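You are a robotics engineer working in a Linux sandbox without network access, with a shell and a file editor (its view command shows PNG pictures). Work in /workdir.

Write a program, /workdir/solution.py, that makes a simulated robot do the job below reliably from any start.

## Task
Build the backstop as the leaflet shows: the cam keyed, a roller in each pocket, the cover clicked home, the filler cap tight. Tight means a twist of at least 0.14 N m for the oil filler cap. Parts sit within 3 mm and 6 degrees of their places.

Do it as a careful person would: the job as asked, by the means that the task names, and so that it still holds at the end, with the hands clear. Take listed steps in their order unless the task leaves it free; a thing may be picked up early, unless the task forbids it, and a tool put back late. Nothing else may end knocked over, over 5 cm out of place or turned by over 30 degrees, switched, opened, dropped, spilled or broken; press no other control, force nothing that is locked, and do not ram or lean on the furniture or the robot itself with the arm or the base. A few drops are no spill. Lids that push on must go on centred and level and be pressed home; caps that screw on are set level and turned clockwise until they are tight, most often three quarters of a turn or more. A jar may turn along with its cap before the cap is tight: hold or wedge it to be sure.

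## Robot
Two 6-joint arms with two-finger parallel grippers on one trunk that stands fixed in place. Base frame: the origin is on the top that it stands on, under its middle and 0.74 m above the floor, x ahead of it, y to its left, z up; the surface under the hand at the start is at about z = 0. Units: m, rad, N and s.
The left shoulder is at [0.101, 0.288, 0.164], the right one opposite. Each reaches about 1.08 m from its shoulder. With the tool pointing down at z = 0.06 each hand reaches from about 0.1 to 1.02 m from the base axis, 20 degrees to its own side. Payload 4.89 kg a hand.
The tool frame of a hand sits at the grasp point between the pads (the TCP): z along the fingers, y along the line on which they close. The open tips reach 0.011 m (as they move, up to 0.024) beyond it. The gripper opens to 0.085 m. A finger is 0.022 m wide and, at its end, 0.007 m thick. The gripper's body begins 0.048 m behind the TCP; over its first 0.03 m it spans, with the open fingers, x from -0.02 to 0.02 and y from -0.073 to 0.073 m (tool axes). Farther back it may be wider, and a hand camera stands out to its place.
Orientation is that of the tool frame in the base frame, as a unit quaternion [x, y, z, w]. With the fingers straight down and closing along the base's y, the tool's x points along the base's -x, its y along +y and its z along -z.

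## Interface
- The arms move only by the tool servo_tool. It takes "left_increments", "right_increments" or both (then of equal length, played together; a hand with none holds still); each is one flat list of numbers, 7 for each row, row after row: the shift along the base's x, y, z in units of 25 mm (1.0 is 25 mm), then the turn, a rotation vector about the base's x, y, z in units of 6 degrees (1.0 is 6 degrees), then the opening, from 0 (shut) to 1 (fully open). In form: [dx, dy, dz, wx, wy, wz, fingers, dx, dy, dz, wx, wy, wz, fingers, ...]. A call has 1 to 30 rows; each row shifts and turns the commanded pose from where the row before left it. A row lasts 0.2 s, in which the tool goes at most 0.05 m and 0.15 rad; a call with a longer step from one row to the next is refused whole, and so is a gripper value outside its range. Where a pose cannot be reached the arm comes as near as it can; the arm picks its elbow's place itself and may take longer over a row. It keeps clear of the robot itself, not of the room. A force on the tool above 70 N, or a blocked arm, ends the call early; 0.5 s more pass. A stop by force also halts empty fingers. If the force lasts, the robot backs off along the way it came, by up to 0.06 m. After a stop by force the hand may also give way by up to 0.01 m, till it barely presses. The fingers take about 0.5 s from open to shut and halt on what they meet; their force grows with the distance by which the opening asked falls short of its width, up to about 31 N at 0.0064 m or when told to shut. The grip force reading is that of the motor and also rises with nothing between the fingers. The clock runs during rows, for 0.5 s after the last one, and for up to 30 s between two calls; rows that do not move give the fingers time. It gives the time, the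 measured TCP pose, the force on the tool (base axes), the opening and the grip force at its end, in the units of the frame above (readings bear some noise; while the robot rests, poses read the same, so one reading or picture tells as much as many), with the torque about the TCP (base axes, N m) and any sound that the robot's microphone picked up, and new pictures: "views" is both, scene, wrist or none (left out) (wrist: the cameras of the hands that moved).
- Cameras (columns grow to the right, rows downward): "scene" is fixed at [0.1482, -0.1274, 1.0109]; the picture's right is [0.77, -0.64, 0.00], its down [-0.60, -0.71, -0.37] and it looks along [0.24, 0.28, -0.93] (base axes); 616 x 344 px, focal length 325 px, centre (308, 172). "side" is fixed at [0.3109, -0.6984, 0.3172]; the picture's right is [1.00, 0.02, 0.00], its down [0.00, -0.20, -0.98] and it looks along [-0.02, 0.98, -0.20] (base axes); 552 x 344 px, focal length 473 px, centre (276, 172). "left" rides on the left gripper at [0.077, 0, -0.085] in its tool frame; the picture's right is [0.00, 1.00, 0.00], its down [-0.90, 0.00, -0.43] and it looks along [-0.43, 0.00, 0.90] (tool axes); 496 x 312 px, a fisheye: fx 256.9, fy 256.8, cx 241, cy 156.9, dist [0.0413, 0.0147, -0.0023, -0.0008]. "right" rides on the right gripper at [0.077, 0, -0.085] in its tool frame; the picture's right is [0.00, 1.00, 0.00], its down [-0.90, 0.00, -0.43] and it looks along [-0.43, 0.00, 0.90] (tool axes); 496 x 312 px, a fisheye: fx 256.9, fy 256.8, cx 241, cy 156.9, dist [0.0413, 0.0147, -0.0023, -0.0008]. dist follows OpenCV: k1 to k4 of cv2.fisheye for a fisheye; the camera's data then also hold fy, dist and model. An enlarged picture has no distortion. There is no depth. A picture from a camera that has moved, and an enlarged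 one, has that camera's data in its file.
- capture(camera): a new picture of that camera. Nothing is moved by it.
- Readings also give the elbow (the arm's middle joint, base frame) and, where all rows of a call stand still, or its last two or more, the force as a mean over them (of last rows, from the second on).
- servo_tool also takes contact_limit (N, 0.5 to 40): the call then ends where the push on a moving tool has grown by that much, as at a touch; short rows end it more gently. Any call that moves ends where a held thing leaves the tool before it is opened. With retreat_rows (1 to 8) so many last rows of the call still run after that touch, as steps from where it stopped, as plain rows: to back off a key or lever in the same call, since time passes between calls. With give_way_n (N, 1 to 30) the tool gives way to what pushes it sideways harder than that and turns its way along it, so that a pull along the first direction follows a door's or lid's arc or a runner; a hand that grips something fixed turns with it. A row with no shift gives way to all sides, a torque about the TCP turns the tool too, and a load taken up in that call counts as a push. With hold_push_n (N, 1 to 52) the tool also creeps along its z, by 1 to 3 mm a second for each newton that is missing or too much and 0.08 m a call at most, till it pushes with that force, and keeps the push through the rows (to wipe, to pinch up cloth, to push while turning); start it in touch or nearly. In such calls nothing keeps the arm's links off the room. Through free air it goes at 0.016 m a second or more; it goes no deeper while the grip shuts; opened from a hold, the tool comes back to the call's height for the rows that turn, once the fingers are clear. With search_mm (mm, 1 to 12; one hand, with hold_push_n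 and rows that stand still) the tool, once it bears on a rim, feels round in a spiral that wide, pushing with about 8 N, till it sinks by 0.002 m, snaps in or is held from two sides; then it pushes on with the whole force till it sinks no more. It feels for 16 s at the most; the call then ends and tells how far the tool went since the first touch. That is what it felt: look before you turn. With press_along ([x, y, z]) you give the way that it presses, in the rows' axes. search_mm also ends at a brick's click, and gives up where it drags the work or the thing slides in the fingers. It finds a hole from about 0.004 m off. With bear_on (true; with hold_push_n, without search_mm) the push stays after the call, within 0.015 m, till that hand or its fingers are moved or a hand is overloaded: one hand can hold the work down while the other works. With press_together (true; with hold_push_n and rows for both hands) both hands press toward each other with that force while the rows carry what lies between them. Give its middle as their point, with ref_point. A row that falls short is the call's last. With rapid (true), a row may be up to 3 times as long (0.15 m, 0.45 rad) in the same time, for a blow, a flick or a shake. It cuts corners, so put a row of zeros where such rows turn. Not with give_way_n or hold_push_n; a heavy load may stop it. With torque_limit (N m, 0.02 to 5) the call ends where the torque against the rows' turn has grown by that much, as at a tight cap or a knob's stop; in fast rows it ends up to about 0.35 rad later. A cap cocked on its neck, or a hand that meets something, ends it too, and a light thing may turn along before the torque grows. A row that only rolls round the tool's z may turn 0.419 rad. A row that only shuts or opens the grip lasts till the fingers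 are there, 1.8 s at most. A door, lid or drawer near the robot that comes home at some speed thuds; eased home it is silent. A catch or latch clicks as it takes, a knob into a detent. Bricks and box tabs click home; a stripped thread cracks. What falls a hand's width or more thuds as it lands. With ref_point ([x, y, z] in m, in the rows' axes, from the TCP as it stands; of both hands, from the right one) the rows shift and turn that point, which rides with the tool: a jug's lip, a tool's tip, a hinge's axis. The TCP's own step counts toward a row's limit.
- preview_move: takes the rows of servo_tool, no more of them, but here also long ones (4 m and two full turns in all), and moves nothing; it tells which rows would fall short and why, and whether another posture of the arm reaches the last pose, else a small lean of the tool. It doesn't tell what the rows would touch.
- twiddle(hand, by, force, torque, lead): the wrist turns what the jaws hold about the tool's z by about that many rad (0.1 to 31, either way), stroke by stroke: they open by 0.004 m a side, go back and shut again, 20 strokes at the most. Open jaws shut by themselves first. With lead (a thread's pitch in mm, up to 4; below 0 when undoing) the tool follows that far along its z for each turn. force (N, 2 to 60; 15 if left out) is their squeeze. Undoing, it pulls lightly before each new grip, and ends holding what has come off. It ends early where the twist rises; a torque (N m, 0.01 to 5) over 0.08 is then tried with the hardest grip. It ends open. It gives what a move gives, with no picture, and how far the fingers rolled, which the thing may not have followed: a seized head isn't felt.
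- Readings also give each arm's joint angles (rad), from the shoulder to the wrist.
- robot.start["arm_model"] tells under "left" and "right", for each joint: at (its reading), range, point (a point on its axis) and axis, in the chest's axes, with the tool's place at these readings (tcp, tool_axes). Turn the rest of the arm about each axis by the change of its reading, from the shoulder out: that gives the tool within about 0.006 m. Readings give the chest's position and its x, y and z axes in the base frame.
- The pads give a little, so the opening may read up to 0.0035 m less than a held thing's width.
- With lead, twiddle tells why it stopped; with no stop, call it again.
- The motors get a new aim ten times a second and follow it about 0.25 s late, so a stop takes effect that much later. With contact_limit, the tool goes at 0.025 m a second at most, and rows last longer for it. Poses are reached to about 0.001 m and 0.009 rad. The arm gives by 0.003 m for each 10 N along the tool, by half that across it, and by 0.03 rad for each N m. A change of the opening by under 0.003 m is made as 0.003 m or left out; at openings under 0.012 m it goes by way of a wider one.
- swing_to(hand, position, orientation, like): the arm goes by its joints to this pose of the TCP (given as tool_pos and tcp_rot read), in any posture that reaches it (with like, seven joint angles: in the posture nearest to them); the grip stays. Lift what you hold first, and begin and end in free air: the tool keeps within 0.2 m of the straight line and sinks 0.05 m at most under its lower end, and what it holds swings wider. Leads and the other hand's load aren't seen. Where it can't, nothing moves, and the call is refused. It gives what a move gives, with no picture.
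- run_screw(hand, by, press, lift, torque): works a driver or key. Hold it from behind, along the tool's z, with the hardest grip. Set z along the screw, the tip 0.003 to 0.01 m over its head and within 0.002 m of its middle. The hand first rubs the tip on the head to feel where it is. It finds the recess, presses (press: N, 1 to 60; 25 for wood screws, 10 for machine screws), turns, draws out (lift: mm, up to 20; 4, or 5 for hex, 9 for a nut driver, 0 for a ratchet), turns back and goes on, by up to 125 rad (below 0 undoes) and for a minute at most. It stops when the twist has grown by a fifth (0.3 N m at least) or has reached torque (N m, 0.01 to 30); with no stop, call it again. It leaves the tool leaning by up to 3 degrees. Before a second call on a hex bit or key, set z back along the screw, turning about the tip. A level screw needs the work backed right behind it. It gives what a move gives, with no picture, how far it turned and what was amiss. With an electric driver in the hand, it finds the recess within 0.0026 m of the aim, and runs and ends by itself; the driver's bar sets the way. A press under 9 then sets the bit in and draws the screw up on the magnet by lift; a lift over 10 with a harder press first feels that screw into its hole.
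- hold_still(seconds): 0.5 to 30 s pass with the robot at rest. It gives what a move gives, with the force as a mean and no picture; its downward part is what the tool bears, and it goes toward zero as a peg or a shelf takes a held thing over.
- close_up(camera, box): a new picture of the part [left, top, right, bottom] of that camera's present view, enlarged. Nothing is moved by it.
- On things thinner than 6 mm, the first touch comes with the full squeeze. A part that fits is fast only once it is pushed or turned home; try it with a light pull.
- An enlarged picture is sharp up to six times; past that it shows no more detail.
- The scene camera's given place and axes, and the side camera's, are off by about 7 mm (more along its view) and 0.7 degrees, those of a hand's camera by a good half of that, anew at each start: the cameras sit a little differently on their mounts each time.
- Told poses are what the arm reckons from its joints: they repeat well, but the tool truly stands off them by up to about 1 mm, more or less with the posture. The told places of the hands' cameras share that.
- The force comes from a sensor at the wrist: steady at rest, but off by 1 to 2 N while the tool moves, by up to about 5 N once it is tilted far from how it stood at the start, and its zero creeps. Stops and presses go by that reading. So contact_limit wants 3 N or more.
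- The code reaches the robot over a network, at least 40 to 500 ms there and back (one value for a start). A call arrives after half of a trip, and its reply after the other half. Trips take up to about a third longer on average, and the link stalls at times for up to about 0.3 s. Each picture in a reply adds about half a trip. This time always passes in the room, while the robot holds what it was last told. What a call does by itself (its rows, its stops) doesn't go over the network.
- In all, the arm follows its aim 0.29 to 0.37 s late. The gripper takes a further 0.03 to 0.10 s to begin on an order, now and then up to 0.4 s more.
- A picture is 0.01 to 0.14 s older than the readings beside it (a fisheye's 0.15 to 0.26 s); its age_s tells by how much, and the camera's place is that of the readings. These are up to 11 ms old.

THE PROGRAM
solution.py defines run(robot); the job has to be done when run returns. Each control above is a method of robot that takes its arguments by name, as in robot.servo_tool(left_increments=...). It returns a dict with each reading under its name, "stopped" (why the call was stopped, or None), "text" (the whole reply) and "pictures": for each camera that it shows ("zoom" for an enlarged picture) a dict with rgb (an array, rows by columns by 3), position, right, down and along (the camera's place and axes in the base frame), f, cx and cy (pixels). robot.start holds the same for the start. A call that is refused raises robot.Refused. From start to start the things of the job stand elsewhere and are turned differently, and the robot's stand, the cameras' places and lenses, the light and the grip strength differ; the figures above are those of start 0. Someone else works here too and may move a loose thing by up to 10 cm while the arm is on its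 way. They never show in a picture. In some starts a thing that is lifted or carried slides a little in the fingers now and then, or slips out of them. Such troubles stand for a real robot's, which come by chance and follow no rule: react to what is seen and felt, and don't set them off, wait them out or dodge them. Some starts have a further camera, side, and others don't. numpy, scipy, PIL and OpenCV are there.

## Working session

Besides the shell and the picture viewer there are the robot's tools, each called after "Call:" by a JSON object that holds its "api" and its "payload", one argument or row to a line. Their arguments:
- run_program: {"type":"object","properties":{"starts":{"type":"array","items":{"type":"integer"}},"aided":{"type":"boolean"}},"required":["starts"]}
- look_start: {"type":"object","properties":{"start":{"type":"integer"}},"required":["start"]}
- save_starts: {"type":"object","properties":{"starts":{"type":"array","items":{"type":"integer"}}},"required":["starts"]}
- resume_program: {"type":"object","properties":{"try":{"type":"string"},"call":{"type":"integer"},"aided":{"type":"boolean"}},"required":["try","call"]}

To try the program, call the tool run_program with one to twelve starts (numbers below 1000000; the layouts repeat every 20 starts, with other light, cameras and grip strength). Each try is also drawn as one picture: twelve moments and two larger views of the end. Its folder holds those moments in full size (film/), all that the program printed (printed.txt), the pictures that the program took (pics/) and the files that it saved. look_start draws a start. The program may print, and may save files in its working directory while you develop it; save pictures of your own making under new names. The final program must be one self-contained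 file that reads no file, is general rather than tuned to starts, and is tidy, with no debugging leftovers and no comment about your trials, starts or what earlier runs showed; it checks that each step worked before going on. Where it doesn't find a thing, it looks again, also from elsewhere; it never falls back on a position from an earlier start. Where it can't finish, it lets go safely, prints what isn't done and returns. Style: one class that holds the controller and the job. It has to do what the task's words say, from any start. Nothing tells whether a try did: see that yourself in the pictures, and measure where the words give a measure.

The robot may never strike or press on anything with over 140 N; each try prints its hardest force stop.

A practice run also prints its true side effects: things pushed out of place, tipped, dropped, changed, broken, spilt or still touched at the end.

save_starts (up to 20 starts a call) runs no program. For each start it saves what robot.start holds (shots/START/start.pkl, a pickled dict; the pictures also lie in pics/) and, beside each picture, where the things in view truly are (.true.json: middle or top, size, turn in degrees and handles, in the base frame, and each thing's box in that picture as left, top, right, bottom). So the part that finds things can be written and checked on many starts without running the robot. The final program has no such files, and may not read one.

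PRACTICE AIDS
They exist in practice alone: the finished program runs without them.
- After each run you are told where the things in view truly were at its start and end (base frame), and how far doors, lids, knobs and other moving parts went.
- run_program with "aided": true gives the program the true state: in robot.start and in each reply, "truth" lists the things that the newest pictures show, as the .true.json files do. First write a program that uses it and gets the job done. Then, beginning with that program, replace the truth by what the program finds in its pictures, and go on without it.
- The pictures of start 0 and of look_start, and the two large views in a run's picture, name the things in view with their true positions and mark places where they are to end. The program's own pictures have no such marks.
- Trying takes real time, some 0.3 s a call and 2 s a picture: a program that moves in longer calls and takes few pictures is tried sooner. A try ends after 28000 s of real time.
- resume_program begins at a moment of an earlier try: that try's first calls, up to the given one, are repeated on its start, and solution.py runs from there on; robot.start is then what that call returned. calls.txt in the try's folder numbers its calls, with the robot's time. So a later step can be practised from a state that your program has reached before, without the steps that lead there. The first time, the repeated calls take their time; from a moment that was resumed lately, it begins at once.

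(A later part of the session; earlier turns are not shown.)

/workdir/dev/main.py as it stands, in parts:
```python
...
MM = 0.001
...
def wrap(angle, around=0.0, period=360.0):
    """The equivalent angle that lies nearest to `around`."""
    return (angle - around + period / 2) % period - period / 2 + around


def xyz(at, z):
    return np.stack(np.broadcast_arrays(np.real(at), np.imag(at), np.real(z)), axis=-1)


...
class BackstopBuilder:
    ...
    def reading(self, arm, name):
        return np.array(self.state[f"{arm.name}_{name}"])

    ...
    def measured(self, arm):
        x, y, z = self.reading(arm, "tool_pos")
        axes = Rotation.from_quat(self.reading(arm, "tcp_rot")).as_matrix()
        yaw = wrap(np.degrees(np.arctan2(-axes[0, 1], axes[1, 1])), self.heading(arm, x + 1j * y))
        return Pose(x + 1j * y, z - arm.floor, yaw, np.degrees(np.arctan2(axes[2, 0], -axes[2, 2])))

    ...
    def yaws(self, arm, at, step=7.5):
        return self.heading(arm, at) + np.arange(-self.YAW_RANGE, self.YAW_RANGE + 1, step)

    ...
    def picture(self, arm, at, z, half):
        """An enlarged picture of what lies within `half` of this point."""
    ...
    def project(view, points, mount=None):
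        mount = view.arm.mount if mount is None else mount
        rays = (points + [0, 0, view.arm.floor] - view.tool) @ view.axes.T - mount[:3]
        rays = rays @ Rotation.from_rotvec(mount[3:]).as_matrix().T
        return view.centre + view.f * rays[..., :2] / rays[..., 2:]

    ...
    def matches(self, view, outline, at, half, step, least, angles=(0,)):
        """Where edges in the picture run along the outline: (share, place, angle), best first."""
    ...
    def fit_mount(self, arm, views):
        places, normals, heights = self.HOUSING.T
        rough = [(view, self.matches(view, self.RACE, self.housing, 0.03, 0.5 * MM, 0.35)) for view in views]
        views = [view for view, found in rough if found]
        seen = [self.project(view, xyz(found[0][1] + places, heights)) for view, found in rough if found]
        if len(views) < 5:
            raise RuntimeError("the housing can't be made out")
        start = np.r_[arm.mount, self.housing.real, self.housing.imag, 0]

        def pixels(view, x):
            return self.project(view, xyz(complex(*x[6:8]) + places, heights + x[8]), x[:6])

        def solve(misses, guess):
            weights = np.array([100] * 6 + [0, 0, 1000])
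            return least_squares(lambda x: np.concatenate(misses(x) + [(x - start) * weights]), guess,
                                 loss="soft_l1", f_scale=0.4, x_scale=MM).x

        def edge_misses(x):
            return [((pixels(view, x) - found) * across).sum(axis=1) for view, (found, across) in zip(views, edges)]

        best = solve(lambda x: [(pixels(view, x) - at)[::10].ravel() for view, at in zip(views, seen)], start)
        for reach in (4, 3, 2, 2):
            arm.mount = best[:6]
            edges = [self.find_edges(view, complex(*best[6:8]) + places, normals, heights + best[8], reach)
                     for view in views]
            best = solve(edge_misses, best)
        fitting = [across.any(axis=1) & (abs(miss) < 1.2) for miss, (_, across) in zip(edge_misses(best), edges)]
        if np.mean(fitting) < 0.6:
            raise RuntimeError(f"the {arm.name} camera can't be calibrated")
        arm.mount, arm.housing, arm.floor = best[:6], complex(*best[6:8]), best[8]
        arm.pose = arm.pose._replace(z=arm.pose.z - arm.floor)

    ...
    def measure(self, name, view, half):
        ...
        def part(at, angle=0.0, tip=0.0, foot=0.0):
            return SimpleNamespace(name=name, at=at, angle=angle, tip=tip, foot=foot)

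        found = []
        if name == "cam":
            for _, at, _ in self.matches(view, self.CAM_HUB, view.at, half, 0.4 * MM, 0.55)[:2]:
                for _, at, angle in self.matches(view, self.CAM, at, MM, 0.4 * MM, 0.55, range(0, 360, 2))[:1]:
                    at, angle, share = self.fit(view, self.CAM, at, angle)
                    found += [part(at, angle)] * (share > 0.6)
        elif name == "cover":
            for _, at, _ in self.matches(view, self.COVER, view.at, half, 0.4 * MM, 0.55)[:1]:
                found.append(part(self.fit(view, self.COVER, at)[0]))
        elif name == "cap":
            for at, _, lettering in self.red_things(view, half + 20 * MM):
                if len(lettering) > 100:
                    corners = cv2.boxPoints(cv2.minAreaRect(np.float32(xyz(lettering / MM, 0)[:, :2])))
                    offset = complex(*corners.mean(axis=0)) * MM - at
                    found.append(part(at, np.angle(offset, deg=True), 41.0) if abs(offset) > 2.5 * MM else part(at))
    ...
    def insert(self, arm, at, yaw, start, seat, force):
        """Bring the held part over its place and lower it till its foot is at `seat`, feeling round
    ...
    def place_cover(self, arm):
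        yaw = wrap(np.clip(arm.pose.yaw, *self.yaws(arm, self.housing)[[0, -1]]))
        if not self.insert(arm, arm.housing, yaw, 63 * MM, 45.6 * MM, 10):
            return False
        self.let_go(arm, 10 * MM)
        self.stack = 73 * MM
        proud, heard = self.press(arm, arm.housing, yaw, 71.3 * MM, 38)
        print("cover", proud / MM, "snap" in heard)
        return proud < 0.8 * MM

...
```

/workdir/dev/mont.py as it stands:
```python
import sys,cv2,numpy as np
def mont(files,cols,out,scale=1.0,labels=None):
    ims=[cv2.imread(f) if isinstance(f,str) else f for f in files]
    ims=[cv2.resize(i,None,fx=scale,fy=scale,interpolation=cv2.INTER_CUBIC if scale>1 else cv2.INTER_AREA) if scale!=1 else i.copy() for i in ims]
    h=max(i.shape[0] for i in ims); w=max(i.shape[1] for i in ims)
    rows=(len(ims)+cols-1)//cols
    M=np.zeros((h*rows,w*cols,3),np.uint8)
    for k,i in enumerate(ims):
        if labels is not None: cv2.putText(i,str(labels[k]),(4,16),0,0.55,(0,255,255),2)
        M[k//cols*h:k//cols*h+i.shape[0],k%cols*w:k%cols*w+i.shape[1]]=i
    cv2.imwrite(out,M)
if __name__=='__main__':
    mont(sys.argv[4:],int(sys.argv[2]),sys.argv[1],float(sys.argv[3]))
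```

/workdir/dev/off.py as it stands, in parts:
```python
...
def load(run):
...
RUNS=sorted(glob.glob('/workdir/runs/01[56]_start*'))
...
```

```bash
cd /workdir; python - <<'E'
s=open('dev/main.py').read()
s=s.replace("""                    found += [part(at, angle)] * (share > 0.6)
""","""                    if share > 0.6:
                        found.append(part(at, angle))
""")
open('dev/main.py','w').write(s)
E
tail -5 dev/main.py; timeout 560 python dev/off.py
```

```text
            self.park(arm)


def run(robot):
    BackstopBuilder(robot).run()
_start27 [(0.93, (0.288+0.049j)), (0.67, (0.292+0.049j)), (0.61, (0.4+0.377j))] [179.8, 179.6, 179.8, 179.8, 179.7, 179.4] 3.5
   missed [('roller', (0.142-0.293j)), ('roller', (0.244-0.374j))] false [('roller', (0.44+0.23j), 0.6), ('roller', (0.09+0.15j), 0.6), ('key', (0.32-0.12j), 0.94), ('key', (0.32-0.12j), 0.91), ('key', (0.22-0.09j), 0.77), ('key', (0.22-0.26j), 0.76), ('key', (0.06-0.49j), 0.7)] weak 25 4.8
   ['cam 1.2 a-0.8', 'key 0.2 a-0.4 f0.004', 'rol 0.6', 'cov 0.2', 'rol 0.2', 'rol 0.4', 'rol 0.7', 'rol 0.2', 'cap 0.6'] 1.1
_start38 [(0.94, (0.393-0.005j)), (0.91, (0.393-0.008j)), (0.61, (0.369+0.281j))] [180.3, 179.9, 178.3, 179.0, 179.2, 179.5] 3.3
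   missed [] false [('roller', (0.2+0.12j), 0.6), ('roller', (0.23+0.13j), 0.6), ('key', (0.32-0.32j), 0.77), ('cam', (0.4-0.23j), 0.63), ('key', (0.42-0.16j), 0.94), ('key', (0.32-0.14j), 0.77), ('key', (0.32-0.14j), 0.77), ('roller', (0.21+0.09j), 0.6), ('key', (0.32-0.32j), 0.76)] weak 34 4.8
   ['cam 1.1 a0.0', 'key 0.3 a-0.1 f0.004', 'rol 0.8 TIP90.0 -4', 'cov 0.6', 'rol 0.8', 'rol 1.1', 'rol 1.2', 'rol 1.3', 'cap 0.9'] 1.2
start103 [(0.94, (0.386+0.091j)), (0.61, (0.471+0.384j))] [180.4, 180.8, 181.6, 179.8, 179.7, 179.3] 2.9
   missed [] false [('key', (0.32-0.04j), 0.77), ('cam', (0.23-0.05j), 0.71), ('key', (0.32-0.04j), 0.76), ('roller', (0.22+0.12j), 0.6), ('key', (0.32-0.22j), 0.78), ('key', (0.42-0.07j), 0.96), ('key', (0.32-0.22j), 0.77), ('key', (0.32-0.04j), 0.77), ('cam', (0.23-0.07j), 0.65), ('key', (0.32-0.22j), 0.77), ('key', (0.32-0.04j), 0.77), ('roller', (0.05+0.01j), 0.6)] weak 12 3.5
   ['cam 0.9 a0.7', 'key 0.3 a0.8 f0.004', 'rol 0.8', 'rol 0.4', 'rol 0.2', 'cov 0.4', 'rol 0.4', 'rol 0.4', 'cap 0.2'] 1.2Traceback (most recent call last):
  File "/workdir/dev/off.py", line 24, in <module>
    t0=time.time(); b,views,d=load(run); H=[v for v in views if v.tag=='housing']
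                              ~~~~^^^^^
  File "/workdir/dev/off.py", line 19, in load
    for a in b.arms: b.fit_mount(a,[v for v in views if v.tag=='housing' and v.arm is a])
                     ~~~~~~~~~~~^^^^^^^^^^^^^^^^^^^^^^^^^^^^^^^^^^^^^^^^^^^^^^^^^^^^^^^^^
  File "/workdir/dev/main.py", line 494, in fit_mount
    raise RuntimeError(f"the {arm.name} camera can't be calibrated")
RuntimeError: the left camera can't be calibrated
```

```bash
cd /workdir; cat > dev/t20.py <<'E'
import sys; sys.path.insert(0,'/workdir/dev')
import off, main, numpy as np
from off import *
src=open('/workdir/dev/main.py').read().replace("if np.mean(fitting) < 0.6:","print(arm.name,np.round(np.mean(fitting,axis=1),2),np.round([np.mean(a.any(axis=1)) for _,a in edges],2),np.round([f[0][0] for v,f in rough if f],2),np.round((best-start)*1000,1))\n        if False:")
g={}; exec(src,g); off.BackstopBuilder=g['BackstopBuilder']
for run in RUNS:
    print(run[-8:]); b,views,d=off.load(run); print(b.found[:3], [t['centre'] for t in d['truth'] if 'key' in t['name']])
E
python dev/t20.py; cat dev/dshow.py
```

```text
_start27
left [0.96 0.92 0.96 0.92 0.92 0.96] [0.96 0.96 0.96 0.98 0.92 0.98] [0.95 0.88 0.87 0.96 0.92 0.88] [-1.1 -2.4  0.8 -5.   4.7 -5.9  2.1 -4.   0.4]
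right [0.97 0.84 0.92 0.98 0.91 0.97] [0.98 0.92 0.94 0.98 0.92 0.98] [0.97 0.73 0.88 0.98 0.92 0.94] [ 1.5  1.3  0.6  6.4  6.6  3.3  2.  -4.1 -0.4]
[(0.93, np.complex128(0.288+0.049j)), (0.67, np.complex128(0.292+0.049j)), (0.61, np.complex128(0.4+0.377j))] [[0.33, 0.165, 0.022]]
_start38
left [0.97 0.99 0.92 0.98 0.87 0.98] [0.97 0.99 0.94 0.98 0.87 0.98] [0.81 0.86 0.76 0.83 0.77 0.73] [ 1.3 -2.   4.2  2.2 -3.  -1.6 -2.9  0.2 -0.3]
right [0.97 0.86 0.93 0.89 0.78 0.93] [0.98 0.96 0.93 0.99 0.81 0.96] [0.66 0.61 0.7  0.69 0.58 0.82] [  0.7  -3.   -4.5   2.4   4.9 -10.6  -1.9   0.4   0.2]
[(0.94, np.complex128(0.393-0.005j)), (0.91, np.complex128(0.393-0.008j)), (0.61, np.complex128(0.369+0.281j))] [[0.43, 0.115, 0.022]]
start103
left [0.83 0.88 0.94 0.96 0.82 0.88] [0.98 0.99 0.95 0.97 0.99 0.99] [0.82 0.7  0.73 0.86 0.78 0.74] [-3.9  0.6 -3.4 10.2 -4.6 24.5  4.1  3.6  0.3]
right [0.93 0.81 0.96 0.95 0.89 0.92] [0.97 0.86 0.96 0.97 0.89 0.99] [0.94 0.77 0.93 0.95 0.88 0.97] [-0.7 -2.8 -1.5 -0.7 -1.8 -5.4  3.9  4.1  0.2]
[(0.94, np.complex128(0.386+0.091j)), (0.61, np.complex128(0.471+0.384j))] [[0.43, 0.215, 0.022]]
start126
left [0.38 0.49 0.5  0.39 0.42 0.52] [0.52 0.67 0.67 0.55 0.59 0.65] [0.73 0.73 0.71 0.75 0.68 0.7 ] [  2.4  -2.5  -0.7  15.2  30.8 115.5   2.2  -0.1   1.3]
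right [0.86 0.83 0.91 0.88 0.96 0.99] [0.97 0.89 0.94 0.97 0.96 0.99] [0.79 0.71 0.77 0.83 0.74 0.81] [ 1.   1.9 -2.8 -4.   0.9  4.5  2.   0.9 -0.2]
[(0.92, np.complex128(0.388+0.094j))] [[0.43, 0.215, 0.022]]
start151
left [0.98 0.93 0.93 0.98 0.88 0.98] [0.98 0.95 0.96 0.98 0.88 0.99] [0.97 0.91 0.91 0.97 0.82 0.93] [-2.4  1.6  0.4 -2.1  0.9 -2.7  3.2  0.2  0. ]
right [0.97 0.86 0.92 0.9  0.94 0.96] [0.97 0.91 0.94 0.97 0.95 0.96] [0.94 0.8  0.88 0.96 0.91 0.94] [ 1.3 -0.8  2.6  0.8 -5.4  0.2  2.8 -0.4 -0.2]
[(0.93, np.complex128(0.337+0.045j)), (0.61, np.complex128(0.352+0.062j)), (0.61, np.complex128(0.336+0.046j))] [[0.38, 0.165, 0.022]]
_start17
left [0.93 0.88 0.91 0.98 0.91 0.97] [0.98 0.99 0.93 0.98 0.91 0.99] [0.97 0.97 0.91 0.97 0.85 0.95] [ 2.4 -0.4  1.6  4.9 -0.6 -7.  -1.9  2.   0.2]
right [0.92 0.79 0.89 0.96 0.88 0.97] [0.99 0.84 0.95 0.97 0.91 0.99] [0.8  0.59 0.75 0.82 0.65 0.86] [-4.2 -1.5 -3.   1.2 -7.4 20.3 -2.   1.9  0.1]
[(0.94, np.complex128(0.392+0.093j)), (0.64, np.complex128(0.4+0.109j))] [[0.43, 0.215, 0.022]]
start173
left [0.97 0.98 0.93 0.97 0.94 0.97] [0.97 0.99 0.95 0.98 0.94 0.97] [0.88 0.95 0.9  0.9  0.76 0.94] [-1.9 -5.6 -2.5  2.9  3.6 -0.1  4.  -5.6  0.2]
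right [0.97 0.82 0.91 0.97 0.96 0.98] [0.97 0.9  0.92 0.97 0.96 0.98] [0.84 0.68 0.82 0.87 0.74 0.89] [ 1.2 -1.8 -2.7  2.6  3.9 -3.6  3.9 -5.9 -0.2]
[(0.94, np.complex128(0.386+0.101j))] [[0.43, 0.215, 0.022]]
_start48
left [0.98 0.98 0.86 0.98 0.9  0.96] [0.98 0.98 0.94 0.99 0.94 0.97] [0.74 0.82 0.81 0.7  0.7  0.73] [ 3.3  0.3  5.5  0.9  0.6 -3.8 -2.8  3.5 -0.6]
right [0.99 0.81 0.94 0.97 0.85 0.97] [0.99 0.89 0.94 0.97 0.86 0.98] [0.63 0.6  0.68 0.66 0.64 0.7 ] [ 0.4 -2.9 -6.1  1.5  3.2 -8.8 -2.2  2.9  0.3]
[(0.93, np.complex128(0.392-0.008j)), (0.89, np.complex128(0.39-0.01j))] [[0.43, 0.115, 0.022]]
_start69
left [0.92 0.96 0.88 0.91 0.84 0.91] [0.98 0.98 0.91 0.97 0.91 0.99] [0.86 0.7  0.69 0.84 0.72 0.7 ] [ 2.7  1.8 -2.9  6.8 -1.6  1.6 -3.4  3.9  0.4]
right [0.98 0.84 0.95 0.96 0.92 0.98] [0.98 0.91 0.96 0.97 0.92 0.99] [0.95 0.77 0.86 0.97 0.85 0.92] [ 0.  -3.   0.5  0.8  5.2  6.2 -3.8  4.1  0.2]
[(0.94, np.complex128(0.394+0.091j))] [[0.43, 0.215, 0.022]]
_start90
left [0.96 0.96 0.89 0.97 0.89 0.96] [0.96 0.98 0.95 0.97 0.91 0.98] [0.84 0.81 0.78 0.84 0.7  0.79] [ 2.2 -0.1 -2.8  2.5 -3.1  0.  -3.8 -0.   0.2]
right [0.96 0.83 0.95 0.98 0.89 0.98] [0.97 0.91 0.95 0.99 0.89 0.99] [0.94 0.77 0.89 0.96 0.81 0.92] [ 3.5 -0.9  1.1 -4.4  4.3 -2.8 -4.1 -0.  -0.2]
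[(0.93, np.complex128(0.394+0.095j)), (0.61, np.complex128(0.493+0.406j))] [[0.43, 0.215, 0.022]]
import sys,pickle,cv2
sys.path.insert(0,'/workdir/dev')
from mont import mont
out,cols,scale,tags=sys.argv[1],int(sys.argv[2]),float(sys.argv[3]),sys.argv[4].split(',')
ims=[];lab=[]
for f in sys.argv[5:]:
    d=pickle.load(open(f+'/data.pkl','rb'))
    for i,v in enumerate(d['views']):
        if v['tag'] in tags or tags==['all']: ims.append(cv2.cvtColor(v['rgb'],cv2.COLOR_RGB2BGR)); lab.append(f.split('start')[-1]+':'+str(i))
mont(ims,cols,out,scale,lab)
```

```bash
cd /workdir; cat > dev/t21.py <<'E'
import sys; sys.path.insert(0,'/workdir/dev')
import off, main, numpy as np, cv2
from off import *
from mont import mont
src=open('/workdir/dev/main.py').read().replace("if np.mean(fitting) < 0.6:","if False:").replace("            arm.mount = best[:6]\n","            arm.mount = best[:6]; print(np.round((best-start)*1000,1))\n").replace("        if len(views) < 5:","        print([[(round(float(a),2),complex(np.round(c*1000,1))) for a,c,_ in f[:2]] for v,f in rough])\n        if len(views) < 5:")
g={}; exec(src,g); off.BackstopBuilder=g['BackstopBuilder']
b,views,d=off.load('/workdir/runs/016_start126')
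ims=[]
for v in [v for v in views if v.tag=='housing' and v.arm is b.arms[0]]:
    im=cv2.resize(cv2.cvtColor(v.rgb,cv2.COLOR_RGB2BGR),None,fx=1,fy=1)
    for p in b.project(v,xyz(v.arm.housing+b.HOUSING[:,0],b.HOUSING[:,2])): cv2.circle(im,tuple(np.rint(p).astype(int)),1,(0,0,255),-1)
    ims.append(im)
print(im.shape)
mont(ims,3,'/tmp/a.png',1,None)
E
python dev/t21.py
```

```text
[[(0.73, (386.5+94.5j))], [(0.73, (389.5+93.5j))], [(0.71, (390+99j))], [(0.75, (390+99j))], [(0.68, (391.5+94j))], [(0.7, (395.5+94.5j))]]
[-5.3 -0.3  2.1  0.5 -4.1 -0.1  2.8  0.3 -2. ]
[ -4.3  -1.7   2.3  11.5  -0.9 116.2   2.3   0.   -0.7]
[ -1.1  -1.8   0.5  12.2  14.  134.3   2.1  -0.    0.2]
[  0.4  -1.8  -0.3  12.1  20.8 126.4   2.1  -0.1   0.9]
[[(0.79, (389.5+96j))], [(0.71, (388.5+96.5j))], [(0.77, (388.5+94j))], [(0.83, (389+94j))], [(0.74, (390.5+94j))], [(0.81, (391+94j)), (0.35, (388.5+76j))]]
[ 1.3  1.4  0.8 -2.3  1.   0.1  1.9  1.1 -0.6]
[ 1.4  1.9 -2.7 -4.4  2.5  3.9  2.   0.9 -0.3]
[ 0.9  1.8 -2.9 -3.9  0.7  4.9  2.   0.9 -0.2]
[ 1.   1.9 -2.8 -4.   0.9  4.6  2.   0.9 -0.2]
(496, 496, 3)
```

View /tmp/a.png

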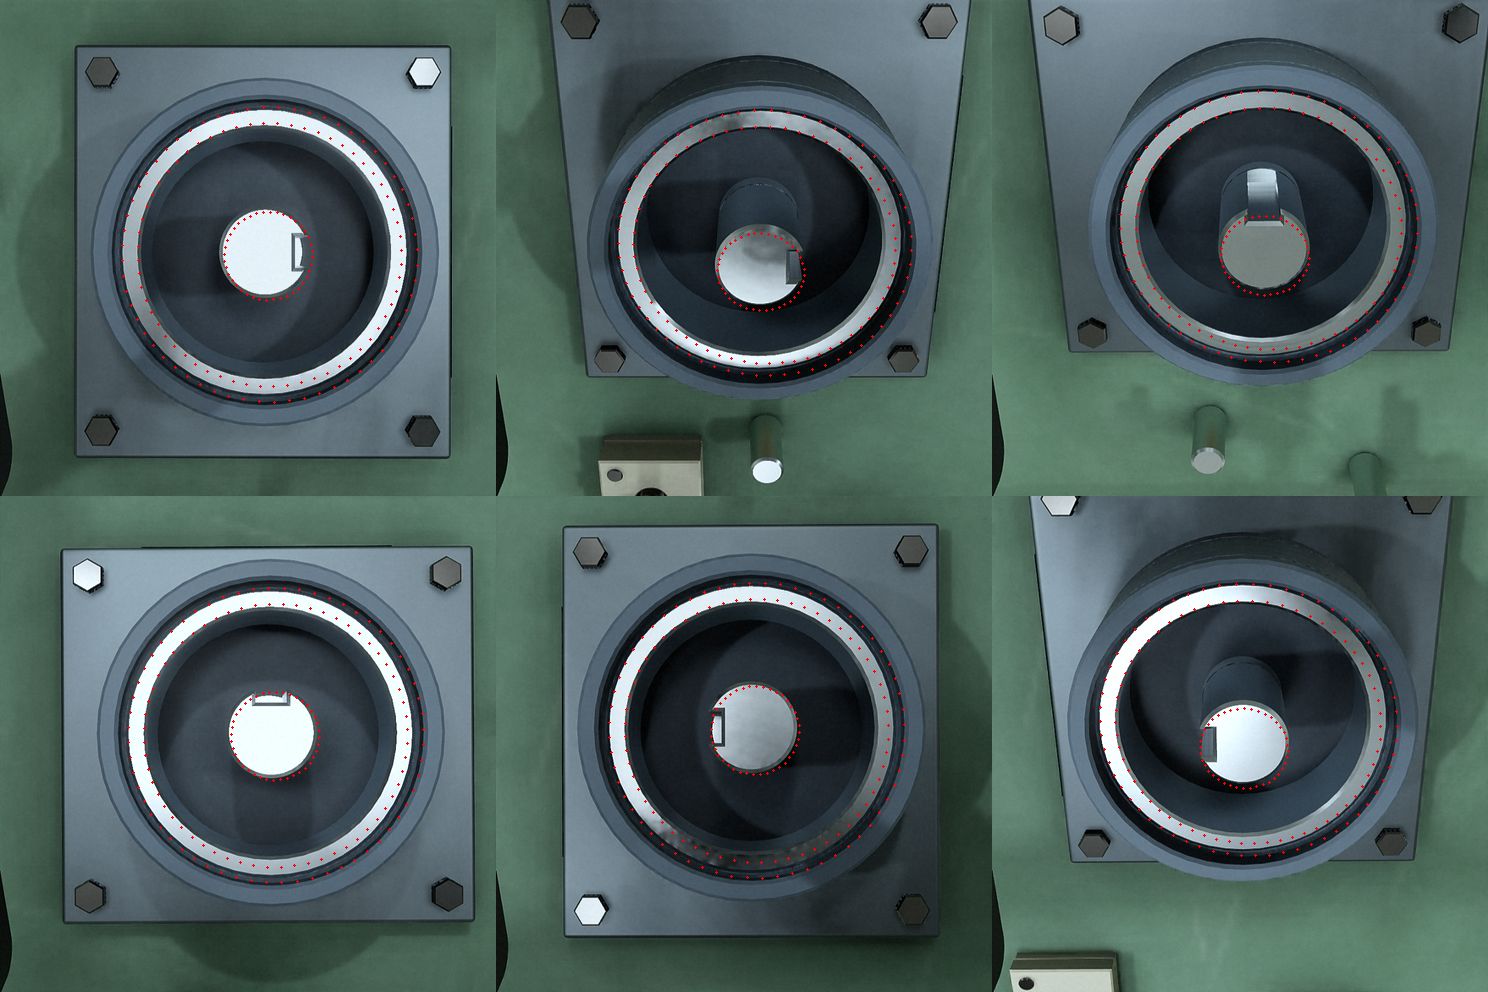

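```bash
cd /workdir; python - <<'E'
s=open('dev/main.py').read()
old=s[s.index("        rough = [(view, self.matches(view, self.RACE"):s.index("        if len(views) < 5:")]
new='''        rough = [max(((share, at, lift) for lift in np.arange(-12, 13, 3) * MM for share, at, _
                      in self.matches(view, self.HOUSING + [0, 0, lift], self.housing, 0.025, 0.5 * MM, 0.35)),
                     key=lambda match: match[0], default=None) for view in views]
        seen = [self.project(view, xyz(match[1] + places, heights + match[2]))
                for view, match in zip(views, rough) if match]
        views = [view for view, match in zip(views, rough) if match]
'''
s=s.replace(old,new).replace("weights = np.array([100] * 6 + [0, 0, 1000])","weights = np.array([100] * 3 + [300] * 3 + [0, 0, 1000])")
open('dev/main.py','w').write(s)
E
sed -i 's/np.round(\[f\[0\]\[0\] for v,f in rough if f\],2)/np.round([f[0] for f in rough if f],2),np.round([f[2]*1000 for f in rough if f])/' dev/t20.py; time python dev/t20.py | grep -v '^\['
```

```text
_start27
left [0.96 0.91 0.96 0.94 0.92 0.98] [0.96 0.96 0.96 0.98 0.92 0.99] [0.92 0.89 0.88 0.93 0.84 0.91] [0. 3. 3. 0. 0. 3.] [-1.4 -2.4  0.8 -4.7  3.1 -1.2  2.1 -4.   0.4]
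right [0.97 0.84 0.94 0.98 0.91 0.97] [0.98 0.91 0.94 0.98 0.92 0.98] [0.94 0.73 0.85 0.94 0.88 0.91] [ 0. -3.  0.  0.  0. -3.] [ 1.5  1.4  0.6  6.   6.7  0.9  2.  -4.1 -0.4]
_start38
left [0.97 0.99 0.92 0.97 0.87 0.98] [0.97 0.99 0.94 0.98 0.87 0.98] [0.93 0.88 0.83 0.94 0.77 0.89] [3. 3. 3. 3. 3. 3.] [ 1.3 -2.   4.2  2.  -3.  -0.8 -2.9  0.2 -0.3]
right [0.96 0.84 0.92 0.89 0.76 0.94] [0.96 0.93 0.92 0.99 0.81 0.96] [0.92 0.75 0.82 0.95 0.75 0.9 ] [-6. -3. -3. -6. -6. -3.] [ 0.1 -2.9 -4.5  2.1  2.3 -2.1 -2.   0.4  0.2]
start103
left [0.88 0.86 0.94 0.96 0.81 0.89] [0.98 0.98 0.95 0.97 0.99 0.99] [0.94 0.9  0.86 0.94 0.92 0.92] [-3. -6. -6. -3. -3. -6.] [-3.2  0.6 -3.4 10.  -1.5 16.4  4.2  3.6  0.3]
right [0.94 0.81 0.95 0.96 0.88 0.92] [0.97 0.87 0.96 0.97 0.88 0.99] [0.94 0.74 0.87 0.95 0.86 0.94] [-3.  0.  0. -3. -3.  0.] [-0.8 -2.8 -1.5 -0.6 -2.5 -2.5  3.8  4.1  0.2]
start126
left [0.96 0.89 0.92 0.97 0.88 0.98] [0.97 0.9  0.95 0.98 0.9  0.99] [0.94 0.83 0.86 0.94 0.84 0.91] [-9. -9. -9. -9. -9. -9.] [-3.9  1.7 -7.9 -0.5 -4.2 19.2  2.3  0.1  0.2]
right [0.88 0.84 0.93 0.89 0.96 0.99] [0.97 0.89 0.95 0.98 0.96 0.99] [0.95 0.8  0.86 0.96 0.89 0.92] [-3. -3. -3. -3. -3. -3.] [ 1.1  1.8 -2.8 -3.8  1.2  1.3  2.   0.9 -0.2]
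start151
left [0.98 0.92 0.93 0.98 0.88 0.98] [0.98 0.95 0.96 0.98 0.88 0.99] [0.94 0.85 0.87 0.94 0.82 0.91] [0. 0. 0. 0. 0. 0.] [-2.5  1.5  0.4 -1.8  0.3 -0.8  3.2  0.2  0. ]
right [0.97 0.86 0.92 0.9  0.94 0.96] [0.97 0.9  0.94 0.97 0.95 0.96] [0.94 0.82 0.86 0.94 0.9  0.91] [3. 3. 3. 0. 3. 3.] [ 1.4 -0.7  2.6  0.6 -4.8 -0.1  2.8 -0.4 -0.2]
_start17
left [0.94 0.88 0.92 0.98 0.91 0.98] [0.98 0.99 0.94 0.98 0.92 0.99] [0.95 0.92 0.84 0.95 0.8  0.92] [0. 0. 0. 0. 0. 0.] [ 2.3 -0.3  1.6  4.7 -1.3 -3.5 -1.9  2.   0.2]
right [0.91 0.81 0.89 0.96 0.87 0.96] [0.99 0.86 0.94 0.97 0.89 0.98] [0.95 0.66 0.82 0.95 0.81 0.91] [-3. -3. -3. -3. -3. -3.] [-3.5 -1.5 -3.   0.9 -4.1  9.  -2.   1.9  0.1]
start173
left [0.97 0.98 0.92 0.97 0.94 0.97] [0.97 0.99 0.95 0.98 0.94 0.97] [0.95 0.9  0.85 0.96 0.86 0.9 ] [-3.  0.  0. -3. -3.  0.] [-2.  -5.6 -2.5  2.8  3.2  0.2  4.  -5.6  0.2]
right [0.97 0.82 0.91 0.97 0.95 0.98] [0.97 0.9  0.92 0.97 0.96 0.98] [0.96 0.78 0.86 0.95 0.89 0.92] [-3. -3. -3. -3. -3. -3.] [ 0.9 -1.7 -2.7  2.2  2.8 -0.5  3.9 -5.9 -0.2]
_start48
left [0.98 0.98 0.87 0.98 0.89 0.96] [0.98 0.99 0.96 0.99 0.92 0.96] [0.93 0.9  0.87 0.93 0.73 0.9 ] [3. 3. 3. 6. 6. 3.] [ 3.1  0.3  5.5  1.  -0.1 -1.  -2.9  3.5 -0.6]
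right [0.99 0.81 0.94 0.97 0.87 0.96] [0.99 0.89 0.94 0.97 0.88 0.99] [0.94 0.72 0.84 0.93 0.79 0.87] [-6. -6. -6. -6. -6. -3.] [-0.  -3.  -6.1  1.6  1.3 -2.7 -2.3  2.9  0.4]
_start69
left [0.91 0.96 0.89 0.91 0.84 0.91] [0.98 0.98 0.92 0.98 0.9  0.99] [0.95 0.87 0.83 0.94 0.81 0.89] [-3. -3. -3. -3. -3. -3.] [ 2.9  1.8 -2.9  6.6 -0.8  0.1 -3.4  3.9  0.4]
right [0.98 0.84 0.95 0.97 0.92 0.98] [0.98 0.91 0.96 0.97 0.92 0.99] [0.93 0.74 0.8  0.95 0.83 0.89] [0. 0. 0. 0. 0. 0.] [ 0.2 -3.   0.5  0.6  5.9  2.9 -3.8  4.1  0.2]
_start90
left [0.96 0.96 0.89 0.97 0.89 0.96] [0.96 0.98 0.95 0.97 0.91 0.98] [0.95 0.9  0.85 0.95 0.81 0.9 ] [-3. -3. -3. -3. -3. -3.] [ 2.3 -0.1 -2.8  2.3 -2.7 -0.3 -3.8 -0.   0.2]
right [0.96 0.83 0.95 0.98 0.89 0.98] [0.97 0.91 0.95 0.99 0.89 0.99] [0.92 0.73 0.83 0.94 0.75 0.9 ] [0. 0. 0. 0. 0. 0.] [ 3.3 -0.9  1.1 -4.1  3.4 -0.5 -4.1 -0.  -0.2]
real	0m42.093s
user	0m41.450s
sys	0m1.080s
```

```bash
cd /workdir; cat > dev/wrap.py <<'E'


import pickle, time, traceback
np.set_printoptions(precision=2, suppress=True, linewidth=200)
_print = print
LOG = open('log.txt', 'w')
def print(*a, **k):
    _print(*a, **k, file=LOG); LOG.flush()

class Spy:
    def __init__(s, robot):
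        s.r = robot; s.start = robot.start; s.Refused = robot.Refused; s.n = 0; s.truth = None
    def __getattr__(s, name):
        f = getattr(s.r, name)
        def call(**k):
            s.n += 1
            o = f(**k)
            if o.get('truth'): s.truth = o['truth']
            if o.get('stopped'): print(f"   [{s.n}] {o.get('clock')} STOP {name}: {str(o['stopped'])[:150]}")
            for line in o['text'].split('\n'):
                if 'heard' in line: print(f"   [{s.n}] {line[:150]}")
            if name == 'preview_move' and 'fall short' in o['text']: print(f"   [{s.n}] preview: {o['text'][:160]!r}")
            return o
        return call

def c(z): return f"({z.real*1000:.1f},{z.imag*1000:.1f})"

class Debug(BackstopBuilder):
    views = []; tag = ''
    def say(s, *a): print(f"[{s.robot.n}] t={s.state['clock']:.0f}", *a)
    def make_view(s, arm, shot, tool, at):
        v = BackstopBuilder.make_view(arm, shot, tool, at)
        s.views.append(dict(shot, hand=arm.name, tool_pos=tool, at=at, mount=arm.mount.copy(), floor=arm.floor, mat=arm.mat, tag=s.tag, n=s.robot.n,
                            housing=arm.housing, keyway=s.keyway, truth=s.robot.truth, opening=float(s.reading(arm, 'opening'))))
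        return v
    def calibrate(s, arm):
        s.tag = 'housing'; m = arm.mount.copy(); v = super().calibrate(arm)
        s.say('calib', arm.name, (arm.mount - m) * 1000, c(arm.housing), round(arm.floor * 1000, 2)); return v
    def wide_look(s, *a):
        s.tag = 'survey'; return super().wide_look(*a)
    def get_bearings(s):
        super().get_bearings(); s.say('keyway', round(s.keyway, 2), [(x.name, c(x.at), round(float(x.share), 2)) for x in s.sightings if x.share > .5])
    def inspect(s, arm, name, at):
        s.tag = name; f = super().inspect(arm, name, at); s.tag = name + '_after'
        s.say('inspect', arm.name, name, c(at), '->', f and (c(f.at), round(float(f.angle), 1), f.tip, f.foot)); return f
    def pick(s, arm, found):
        r = super().pick(arm, found); s.say('pick', found.name, r, 'yaw', round(arm.pose.yaw), 'open', s.reading(arm, 'opening')); return r
    def insert(s, arm, *a, **k):
        r = super().insert(arm, *a, **k); s.say('insert', r, 'z', round(s.measured(arm).z * 1000, 1), 'open', s.reading(arm, 'opening'), 'F', s.reading(arm, 'ft_force')); return r
    def snap(s, arm, tag):
        old, s.tag = s.tag, tag; p = s.measured(arm)
        s.picture(arm, p.at, p.z - arm.load.part.grasp + 0.02, 0.045); s.tag = old
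    def note_grasp(s, arm): s.snap(arm, 'grasp_' + arm.load.name)
    def note_carry(s, arm): s.snap(arm, 'carry_' + arm.load.name)

def run(robot):
    b = Debug(Spy(robot))
    try:
        b.run()
    except Exception:
        print(traceback.format_exc()); _print(traceback.format_exc()[-300:])
    finally:
        b.say('end'); pickle.dump(dict(views=b.views), open('data.pkl', 'wb'))
E
cat > dev/mk.sh <<'E'
#!/bin/bash
cd /workdir; cat dev/main.py ${1:-dev/wrap.py} > solution.py; python -m py_compile solution.py && echo built
E
chmod +x dev/mk.sh; python - <<'E'
s=open('/workdir/dev/main.py').read()
s=s.replace("yaw = wrap(np.clip(arm.pose.yaw, *self.yaws(arm, self.housing)[[0, -1]]))","yaw = np.clip(arm.pose.yaw, *self.yaws(arm, self.housing)[[0, -1]])")
open('/workdir/dev/main.py','w').write(s)
E
dev/mk.sh; timeout 500 python dev/off.py 2>&1 | cut -c1-420 | tail -21
```

```text
built
start126 [(0.92, (0.388+0.094j))] [181.2, 181.2, 181.4, 179.9, 180.3, 180.1] 5.5
   missed [] false [('key', (0.42-0.07j), 0.93), ('key', (0.32-0.04j), 0.76), ('cam', (0.21+0.17j), 0.67), ('key', (0.32-0.04j), 0.76), ('roller', (0.06+0.24j), 0.6), ('key', (0.32-0.22j), 0.77), ('key', (0.42-0.07j), 0.95), ('key', (0.32-0.04j), 0.77), ('key', (0.32-0.22j), 0.76), ('key', (0.32-0.22j), 0.78), ('key', (0.32-0.04j), 0.78)] weak 11 3.4
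   ['cam 0.8 a0.9', 'key 0.9 a1.3 f0.004', 'rol 1.1', 'rol 0.9', 'rol 1.6', 'cov 1.2', 'cap 1.0', 'rol 0.3', 'rol 0.6'] 1.1
start151 [(0.93, (0.337+0.045j)), (0.61, (0.352+0.062j)), (0.61, (0.336+0.046j))] [180.3, 179.7, 180.2, 179.7, 179.9, 179.8] 5.2
   missed [('cover', (0.28+0.309j))] false [('cap', (0.6+0.37j), 1.0), ('roller', (0.25+0.18j), 0.6), ('cam', (0.45-0.12j), 0.67), ('key', (0.37-0.12j), 0.96), ('key', (0.27-0.09j), 0.77)] weak 3 3.1
   ['cam 0.5 a-0.4', 'key 0.3 a-0.1 f0.004', 'rol 0.2', 'cov 0.3', 'rol 0.6', 'rol 0.5', 'rol 0.6', 'rol 0.3', 'cap 0.9'] 1.1
_start17 [(0.94, (0.392+0.093j)), (0.64, (0.4+0.109j))] [179.1, 179.6, 179.8, 180.4, 180.5, 180.1] 5.2
   missed [] false [('cap', (0.51+0.18j), 1.0), ('cam', (0.51+0.16j), 0.74), ('key', (0.32-0.04j), 0.77), ('key', (0.42-0.06j), 0.76), ('key', (0.32-0.04j), 0.77), ('roller', (0.19+0.21j), 0.6), ('roller', (0.21+0.18j), 0.6), ('key', (0.32-0.22j), 0.76), ('key', (0.42-0.07j), 0.94), ('key', (0.32-0.22j), 0.76), ('key', (0.32-0.04j), 0.75), ('key', (0.32-0.22j), 0.77), ('key', (0.32-0.04j), 0.76)] weak 16 3.2
   ['cam 0.4 a-0.9', 'key 0.2 a-0.7 f0.004', 'rol 0.5', 'rol 0.4', 'rol 0.4', 'cov 0.4', 'cap 0.5', 'rol 0.5', 'rol 0.2'] 1.1
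start173 [(0.94, (0.386+0.101j))] [179.9, 180.0, 179.9, 180.2, 180.1, 180.2] 5.3
   missed [] false [('roller', (0.32+0.26j), 0.6), ('roller', (0.35+0.27j), 0.6), ('key', (0.42-0.06j), 0.95), ('key', (0.32-0.04j), 0.76), ('key', (0.32-0.04j), 0.78), ('roller', (0.05+0.01j), 0.6), ('roller', (0.31+0.22j), 0.6), ('key', (0.32-0.22j), 0.77), ('cam', (0.48-0.1j), 0.66), ('key', (0.42-0.07j), 0.96), ('key', (0.32-0.04j), 0.77), ('key', (0.32-0.22j), 0.76), ('key', (0.32-0.22j), 0.77), ('key', (0.32-0.
   ['cam 0.7 a-0.7', 'key 0.2 a-0.2 f0.004', 'rol 0.1', 'cov 0.3', 'rol 0.5', 'rol 0.4', 'rol 0.5', 'rol 0.5', 'cap 0.6'] 1.1
_start48 [(0.93, (0.392-0.008j)), (0.89, (0.39-0.01j))] [180.2, 180.1, 180.7, 180.1, 180.3, 177.6] 5.2
   missed [] false [('roller', (0.35+0.2j), 0.6), ('key', (0.32-0.32j), 0.77), ('key', (0.42-0.17j), 0.94), ('key', (0.32-0.14j), 0.76), ('key', (0.32-0.14j), 0.76)] weak 19 3.1
   ['cam 0.8 a0.2', 'key 1.2 a0.4 f0.004', 'rol 1.5', 'cov 1.3', 'rol 0.2', 'rol 0.6', 'rol 0.5', 'rol 0.4', 'cap 2.5 TIP41.0 172'] 1.1
_start69 [(0.94, (0.394+0.091j))] [180.0, 180.2, 180.4, 180.2, 180.6, 180.0] 5.4
   missed [] false [('cap', (0.47+0.18j), 1.0), ('cam', (0.47+0.17j), 0.71), ('key', (0.32-0.04j), 0.77), ('roller', (0.47+0.06j), 0.6), ('key', (0.32-0.04j), 0.77), ('roller', (0.04+0.03j), 0.6), ('key', (0.32-0.22j), 0.78), ('key', (0.42-0.06j), 0.95), ('key', (0.32-0.04j), 0.77), ('key', (0.32-0.22j), 0.77)] weak 18 3.3
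   ['cam 0.3 a-0.8', 'key 0.2 a0.3 f0.004', 'rol 0.8', 'rol 0.2', 'rol 0.8', 'cov 0.4', 'cap 3.6 TIP41.0 -2', 'rol 0.3', 'rol 0.4'] 1.1
_start90 [(0.93, (0.394+0.095j)), (0.61, (0.493+0.406j))] [179.5, 180.0, 180.2, 179.8, 180.1, 180.0] 5.4
   missed [] false [('key', (0.42-0.06j), 0.94), ('key', (0.32-0.04j), 0.77), ('roller', (0.35+0j), 0.6), ('cam', (0.26+0.14j), 0.67), ('key', (0.32-0.04j), 0.77), ('roller', (0.04+0.02j), 0.6), ('key', (0.32-0.22j), 0.77), ('key', (0.42-0.07j), 0.95), ('key', (0.32-0.22j), 0.77), ('key', (0.32-0.04j), 0.76), ('roller', (0.39-0.03j), 0.6), ('roller', (0.6-0.27j), 0.6), ('key', (0.32-0.04j), 0.77), ('key', (0.32-0.22j
   ['key 0.1 a-0.2 f0.004', 'rol 0.4', 'rol 0.6', 'rol 0.4', 'cov 0.2', 'cap 0.3', 'cam 1.2 a-0.8', 'rol 0.7', 'rol 0.5'] 1.2
```

Call:
{"api": "run_program", "payload": {
  "starts": [0,1],
  "aided": true
}}

```text
start 0: the program ran to its end; ended at 485 s after 331 calls; force stops 0; side effects: none; picture: runs/018_start0/film.png
truly, at the start (base frame, m): star cam middle [0.223, 0.116, 0.017], turned -158.0 degrees; black shaft key middle [0.43, 0.215, 0.022], turned -90.0 degrees; clutch roller middle [0.317, 0.142, 0.013], turned -21.0 degrees; clutch roller middle [0.364, -0.114, 0.013], turned -168.0 degrees; clutch roller middle [0.454, -0.109, 0.013], turned 81.0 degrees; clutch roller middle [0.238, -0.015, 0.013], turned -175.0 degrees; clutch roller middle [0.27, -0.01, 0.013], turned 18.0 degrees; backstop cover middle [0.346, 0.44, 0.014], turned -85.0 degrees; oil filler cap middle [0.32, 0.204, 0.012], turned 171.0 degrees; backstop leaflet middle [0.622, 0.038, 0.133], turned -80.0 degrees; wire brush middle [0.66, 0.495, 0.02], turned -110.0 degrees; masking tape middle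 [0.64, -0.305, 0.013], turned -90.0 degrees
truly, at the end (base frame, m): star cam middle [0.389, 0.095, 0.035], turned -90.0 degrees; black shaft key middle [0.377, 0.095, 0.042], turned -88.0 degrees; clutch roller middle [0.366, 0.079, 0.031], turned 16.0 degrees; clutch roller middle [0.367, 0.112, 0.031], turned 156.0 degrees; clutch roller middle [0.399, 0.122, 0.031], turned -8.0 degrees; clutch roller middle [0.419, 0.094, 0.031], turned -103.0 degrees; clutch roller middle [0.398, 0.067, 0.031], turned -53.0 degrees; backstop cover middle [0.39, 0.095, 0.058], turned -86.0 degrees; oil filler cap middle [0.39, 0.095, 0.076], turned 21.0 degrees; wire brush middle [0.66, 0.495, 0.02], turned -110.0 degrees

start 1: the program ran to its end; ended at 441 s after 280 calls; force stops 0; side effects: none; picture: runs/018_start1/film.png
truly, at the start (base frame, m): star cam middle [0.223, 0.202, 0.017], turned 146.0 degrees; black shaft key middle [0.38, 0.215, 0.022], turned -90.0 degrees; clutch roller middle [0.303, 0.25, 0.013], turned -51.0 degrees; clutch roller middle [0.202, 0.071, 0.013], turned -19.0 degrees; clutch roller middle [0.335, 0.211, 0.013], turned -87.0 degrees; clutch roller middle [0.357, -0.121, 0.013], turned -40.0 degrees; clutch roller middle [0.333, -0.03, 0.013], turned -108.0 degrees; backstop cover middle [0.354, 0.375, 0.014], turned -110.0 degrees; oil filler cap middle [0.307, -0.289, 0.012], turned 33.0 degrees; backstop leaflet middle [0.586, 0.066, 0.133], turned -90.0 degrees; wire brush middle [0.61, 0.495, 0.02], turned -110.0 degrees; masking tape middle [0.59, -0.305, 0.013], turned -90.0 degrees
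truly, at the end (base frame, m): star cam middle [0.34, 0.095, 0.035], turned -90.0 degrees; black shaft key middle [0.328, 0.095, 0.042], turned -90.0 degrees; clutch roller middle [0.316, 0.079, 0.031], turned -20.0 degrees; clutch roller middle [0.369, 0.094, 0.031], turned 56.0 degrees; clutch roller middle [0.348, 0.067, 0.031], turned -169.0 degrees; clutch roller middle [0.318, 0.113, 0.031], turned 19.0 degrees; clutch roller middle [0.35, 0.122, 0.031], turned -23.0 degrees; backstop cover middle [0.34, 0.095, 0.058], turned -110.0 degrees; oil filler cap middle [0.307, -0.289, 0.012], turned 33.0 degrees; backstop leaflet middle [0.586, 0.066, 0.133], turned -90.0 degrees; masking tape middle [0.59, -0.305, 0.013], turned -90.0 degrees
 line 964, in run
    b.run()
    ~~~~~^^
  File "solution.py", line 898, in run
    self.install("cover", self.place_cover)
    ~~~~~~~~~~~~^^^^^^^^^^^^^^^^^^^^^^^^^^^
  File "solution.py", line 815, in install
    raise RuntimeError(f"the {name} didn't go in")
RuntimeError: the cover didn't go in
```

```bash
cd /workdir; cut -c1-260 runs/018_start0/log.txt; echo; cut -c1-200 runs/018_start1/log.txt | tail -32
```

```text
[59] t=80 calib right [ 2.17 -7.43  0.09  4.61 -2.22 -3.92] (389.6,95.0) -0.08
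[82] t=120 calib left [-1.31 -0.6   4.91 13.78 -3.22 -5.99] (389.8,94.9) -0.53
[82] t=120 keyway 179.89 [('cover', '(345.0,441.0)', 0.92), ('key', '(429.0,216.0)', 0.91), ('cap', '(320.2,207.9)', 1.0), ('cam', '(323.0,205.0)', 0.64), ('key', '(429.0,216.0)', 0.95), ('key', '(419.0,-62.0)', 0.95), ('key', '(320.0,-37.0)', 0.77), ('roller'
[87] t=132 inspect left cam (222.0,116.0) -> ('(222.7,115.2)', 111.5, 0.0, 0.0)
[94] t=142 pick cam True yaw -94 open 0.04
   [99] 151.1 STOP servo_tool: stopped in row 11 (left hand): the force on the tool changed by as much as was asked; the commanded pose now lies on the row's line, as far along as t
[99] t=151 insert True z 60.8 open 0.04 F [-0.3 -0.1 -2.3]
   [100] 152.2 STOP servo_tool: stopped in row 2 (left hand): the force on the tool changed by as much as was asked; the commanded pose now lies on the row's line, as far along as th
cam (0.030189956060355794+0.05633860352863285j) 0.043413667483633844 1.0
[111] t=164 inspect left key (429.0,216.0) -> ('(429.7,215.1)', 0.0, 0.0, 0.004)
[118] t=173 pick key True yaw 0 open 0.0081
[123] t=180 insert True z 82.0 open 0.0081 F [-0.7  0.1  1.3]
   [129] 189.0 STOP servo_tool: stopped in row 7 (left hand): the force on the tool changed by as much as was asked; the commanded pose now lies on the row's line, as far along as th
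key 0.43041513836129114
[135] t=195 inspect left roller (316.0,143.0) -> ('(316.9,141.9)', -0.0, 0.0, 0.0)
[142] t=204 pick roller True yaw 1 open 0.012
[147] t=210 insert True z 77.1 open 0.012 F [-0.2 -0.2  0.4]
roller (28.77-0.87j) 0.95489883 1.0
[160] t=228 inspect right roller (269.0,-10.0) -> ('(269.8,-10.1)', 0.0, 0.0, 0.0)
[167] t=237 pick roller True yaw 6 open 0.0115
[172] t=244 insert True z 77.6 open 0.0115 F [ 1.  -1.1  0.1]
roller (28.95-1.23j) 0.9545974 1.0
[183] t=256 inspect right roller (237.0,-15.0) -> ('(237.9,-15.5)', -0.0, 0.0, 0.0)
[190] t=264 pick roller True yaw -66 open 0.012
[195] t=272 insert True z 76.9 open 0.012 F [ 0.5 -0.2 -0.5]
roller (28.47-1.02j) 0.9366516 1.0
[206] t=284 inspect right roller (455.0,-109.0) -> ('(454.2,-108.7)', -0.0, 0.0, 0.0)
[213] t=293 pick roller True yaw -25 open 0.012
[218] t=301 insert True z 76.6 open 0.012 F [ 0.6  0.5 -0.6]
roller (28.69-0.08j) 0.9626903 1.0
[229] t=312 inspect right roller (364.0,-115.0) -> ('(363.5,-114.3)', -0.0, 0.0, 0.0)
[236] t=324 pick roller True yaw 2 open 0.0115
[241] t=331 insert True z 76.3 open 0.0115 F [ 0.   0.  -0.4]
roller (28.74-0.12j) 0.950376 1.0
[254] t=348 inspect left cover (345.0,441.0) -> ('(345.7,439.7)', 0.0, 0.0, 0.0)
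[261] t=357 pick cover True yaw 7 open 0.0529
   [267] 367.0 STOP servo_tool: stopped in row 5 (left hand): the force on the tool changed by as much as was asked; the commanded pose now lies on the row's line, as far along as th
   [270] 370.8 STOP servo_tool: stopped in row 5 (left hand): the force on the tool changed by as much as was asked; the commanded pose now lies on the row's line, as far along as th
[273] t=374 insert True z 79.3 open 0.0529 F [ 0.2 -0.2  2.8]
   [279] 383.8 STOP servo_tool: stopped in row 10 (left hand): the force on the tool changed by as much as was asked; the commanded pose now lies on the row's line, as far along as t
   [279] heard: snap
cover 0.7304151383613067 True
[286] t=391 inspect left cap (320.2,207.9) -> ('(319.6,203.9)', 0.0, 0.0, 0.0)
[293] t=400 pick cap True yaw -27 open 0.0288
   [298] 409.6 STOP servo_tool: stopped in row 3 (left hand): the force on the tool changed by as much as was asked; the commanded pose now lies on the row's line, as far along as th
[298] t=410 insert True z 103.9 open 0.0288 F [ 0.3 -1.5 -0.9]
   [299] 410.7 STOP servo_tool: stopped in row 2 (left hand): the force on the tool changed by as much as was asked; the commanded pose now lies on the row's line, as far along as th
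cap 1.3 -172.66174104440168 [0.27 0.15 0.02] [-0.8 -3.8  2.1] False
cap 0.8 -172.54696246473753 [-0.19  0.12  0.03] [-1.6 -2.9  0.6] False
cap -1.1 -172.88993822149789 [ 0.13 -0.03  0.02] [-0.4 -3.7  0.6] False
   [319] 467.4 STOP servo_tool: stopped in row 24 (left hand): the held thing left the tool; the commanded pose is now the measured one
cap -7.4 -51.182446600472964 [0.04 0.06 0.01] [ 0.2 -0.3  0.9] True
  twist -0.01  twist 0.0  twist 0.0  twist 0.01  twist -0.01  twist -0.01  twist -0.01  twist 0.0[ 0.09  0.06 -0.02]
[331] t=485 end

[181] t=286 inspect left roller (202.0,72.0) -> ('(202.0,70.9)', 0.0, 0.0, 0.0)
[188] t=296 pick roller True yaw -72 open 0.0116
[193] t=305 insert True z 76.9 open 0.0116 F [0.6 0.3 0.4]
roller (28.76-1.47j) 0.95932686 1.0
[206] t=325 inspect right roller (333.0,-29.0) -> ('(332.6,-30.8)', 0.0, 0.0, 0.0)
[213] t=336 pick roller True yaw -16 open 0.0119
[218] t=345 insert True z 76.5 open 0.0119 F [1.6 0.9 0.9]
roller (28.57-1.6j) 0.9106957 1.0
[229] t=358 inspect right roller (357.0,-121.0) -> ('(356.9,-120.7)', 0.0, 0.0, 0.0)
[236] t=369 pick roller True yaw 77 open 0.0119
[241] t=378 insert True z 77.3 open 0.0119 F [ 1.4  0.3 -0.1]
roller (28.61-1.95j) 0.9464306 1.0
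[255] t=400 inspect left cover (354.0,376.0) -> ('(353.7,375.1)', 0.0, 0.0, 0.0)
[262] t=411 pick cover True yaw -7 open 0.0529
   [267] 420.0 STOP servo_tool: stopped in row 5 (left hand): the force on the tool changed by as much as was asked; the commanded pose now lies on the row's line, as far along as th
   [270] 424.3 STOP servo_tool: stopped in row 5 (left hand): the force on the tool changed by as much as was asked; the commanded pose now lies on the row's line, as far along as th
[273] t=428 insert True z 79.4 open 0.0529 F [ 2.  -0.9  2.1]
   [279] 439.7 STOP servo_tool: stopped in row 10 (left hand): the force on the tool changed by as much as was asked; the commanded pose now lies on the row's line, as far along as t
   [279] heard: snap
cover 0.8665979530882717 True
Traceback (most recent call last):
  File "solution.py", line 964, in run
    b.run()
    ~~~~~^^
  File "solution.py", line 898, in run
    self.install("cover", self.place_cover)
    ~~~~~~~~~~~~^^^^^^^^^^^^^^^^^^^^^^^^^^^
  File "solution.py", line 815, in install
    raise RuntimeError(f"the {name} didn't go in")
RuntimeError: the cover didn't go in

[280] t=441 end
```

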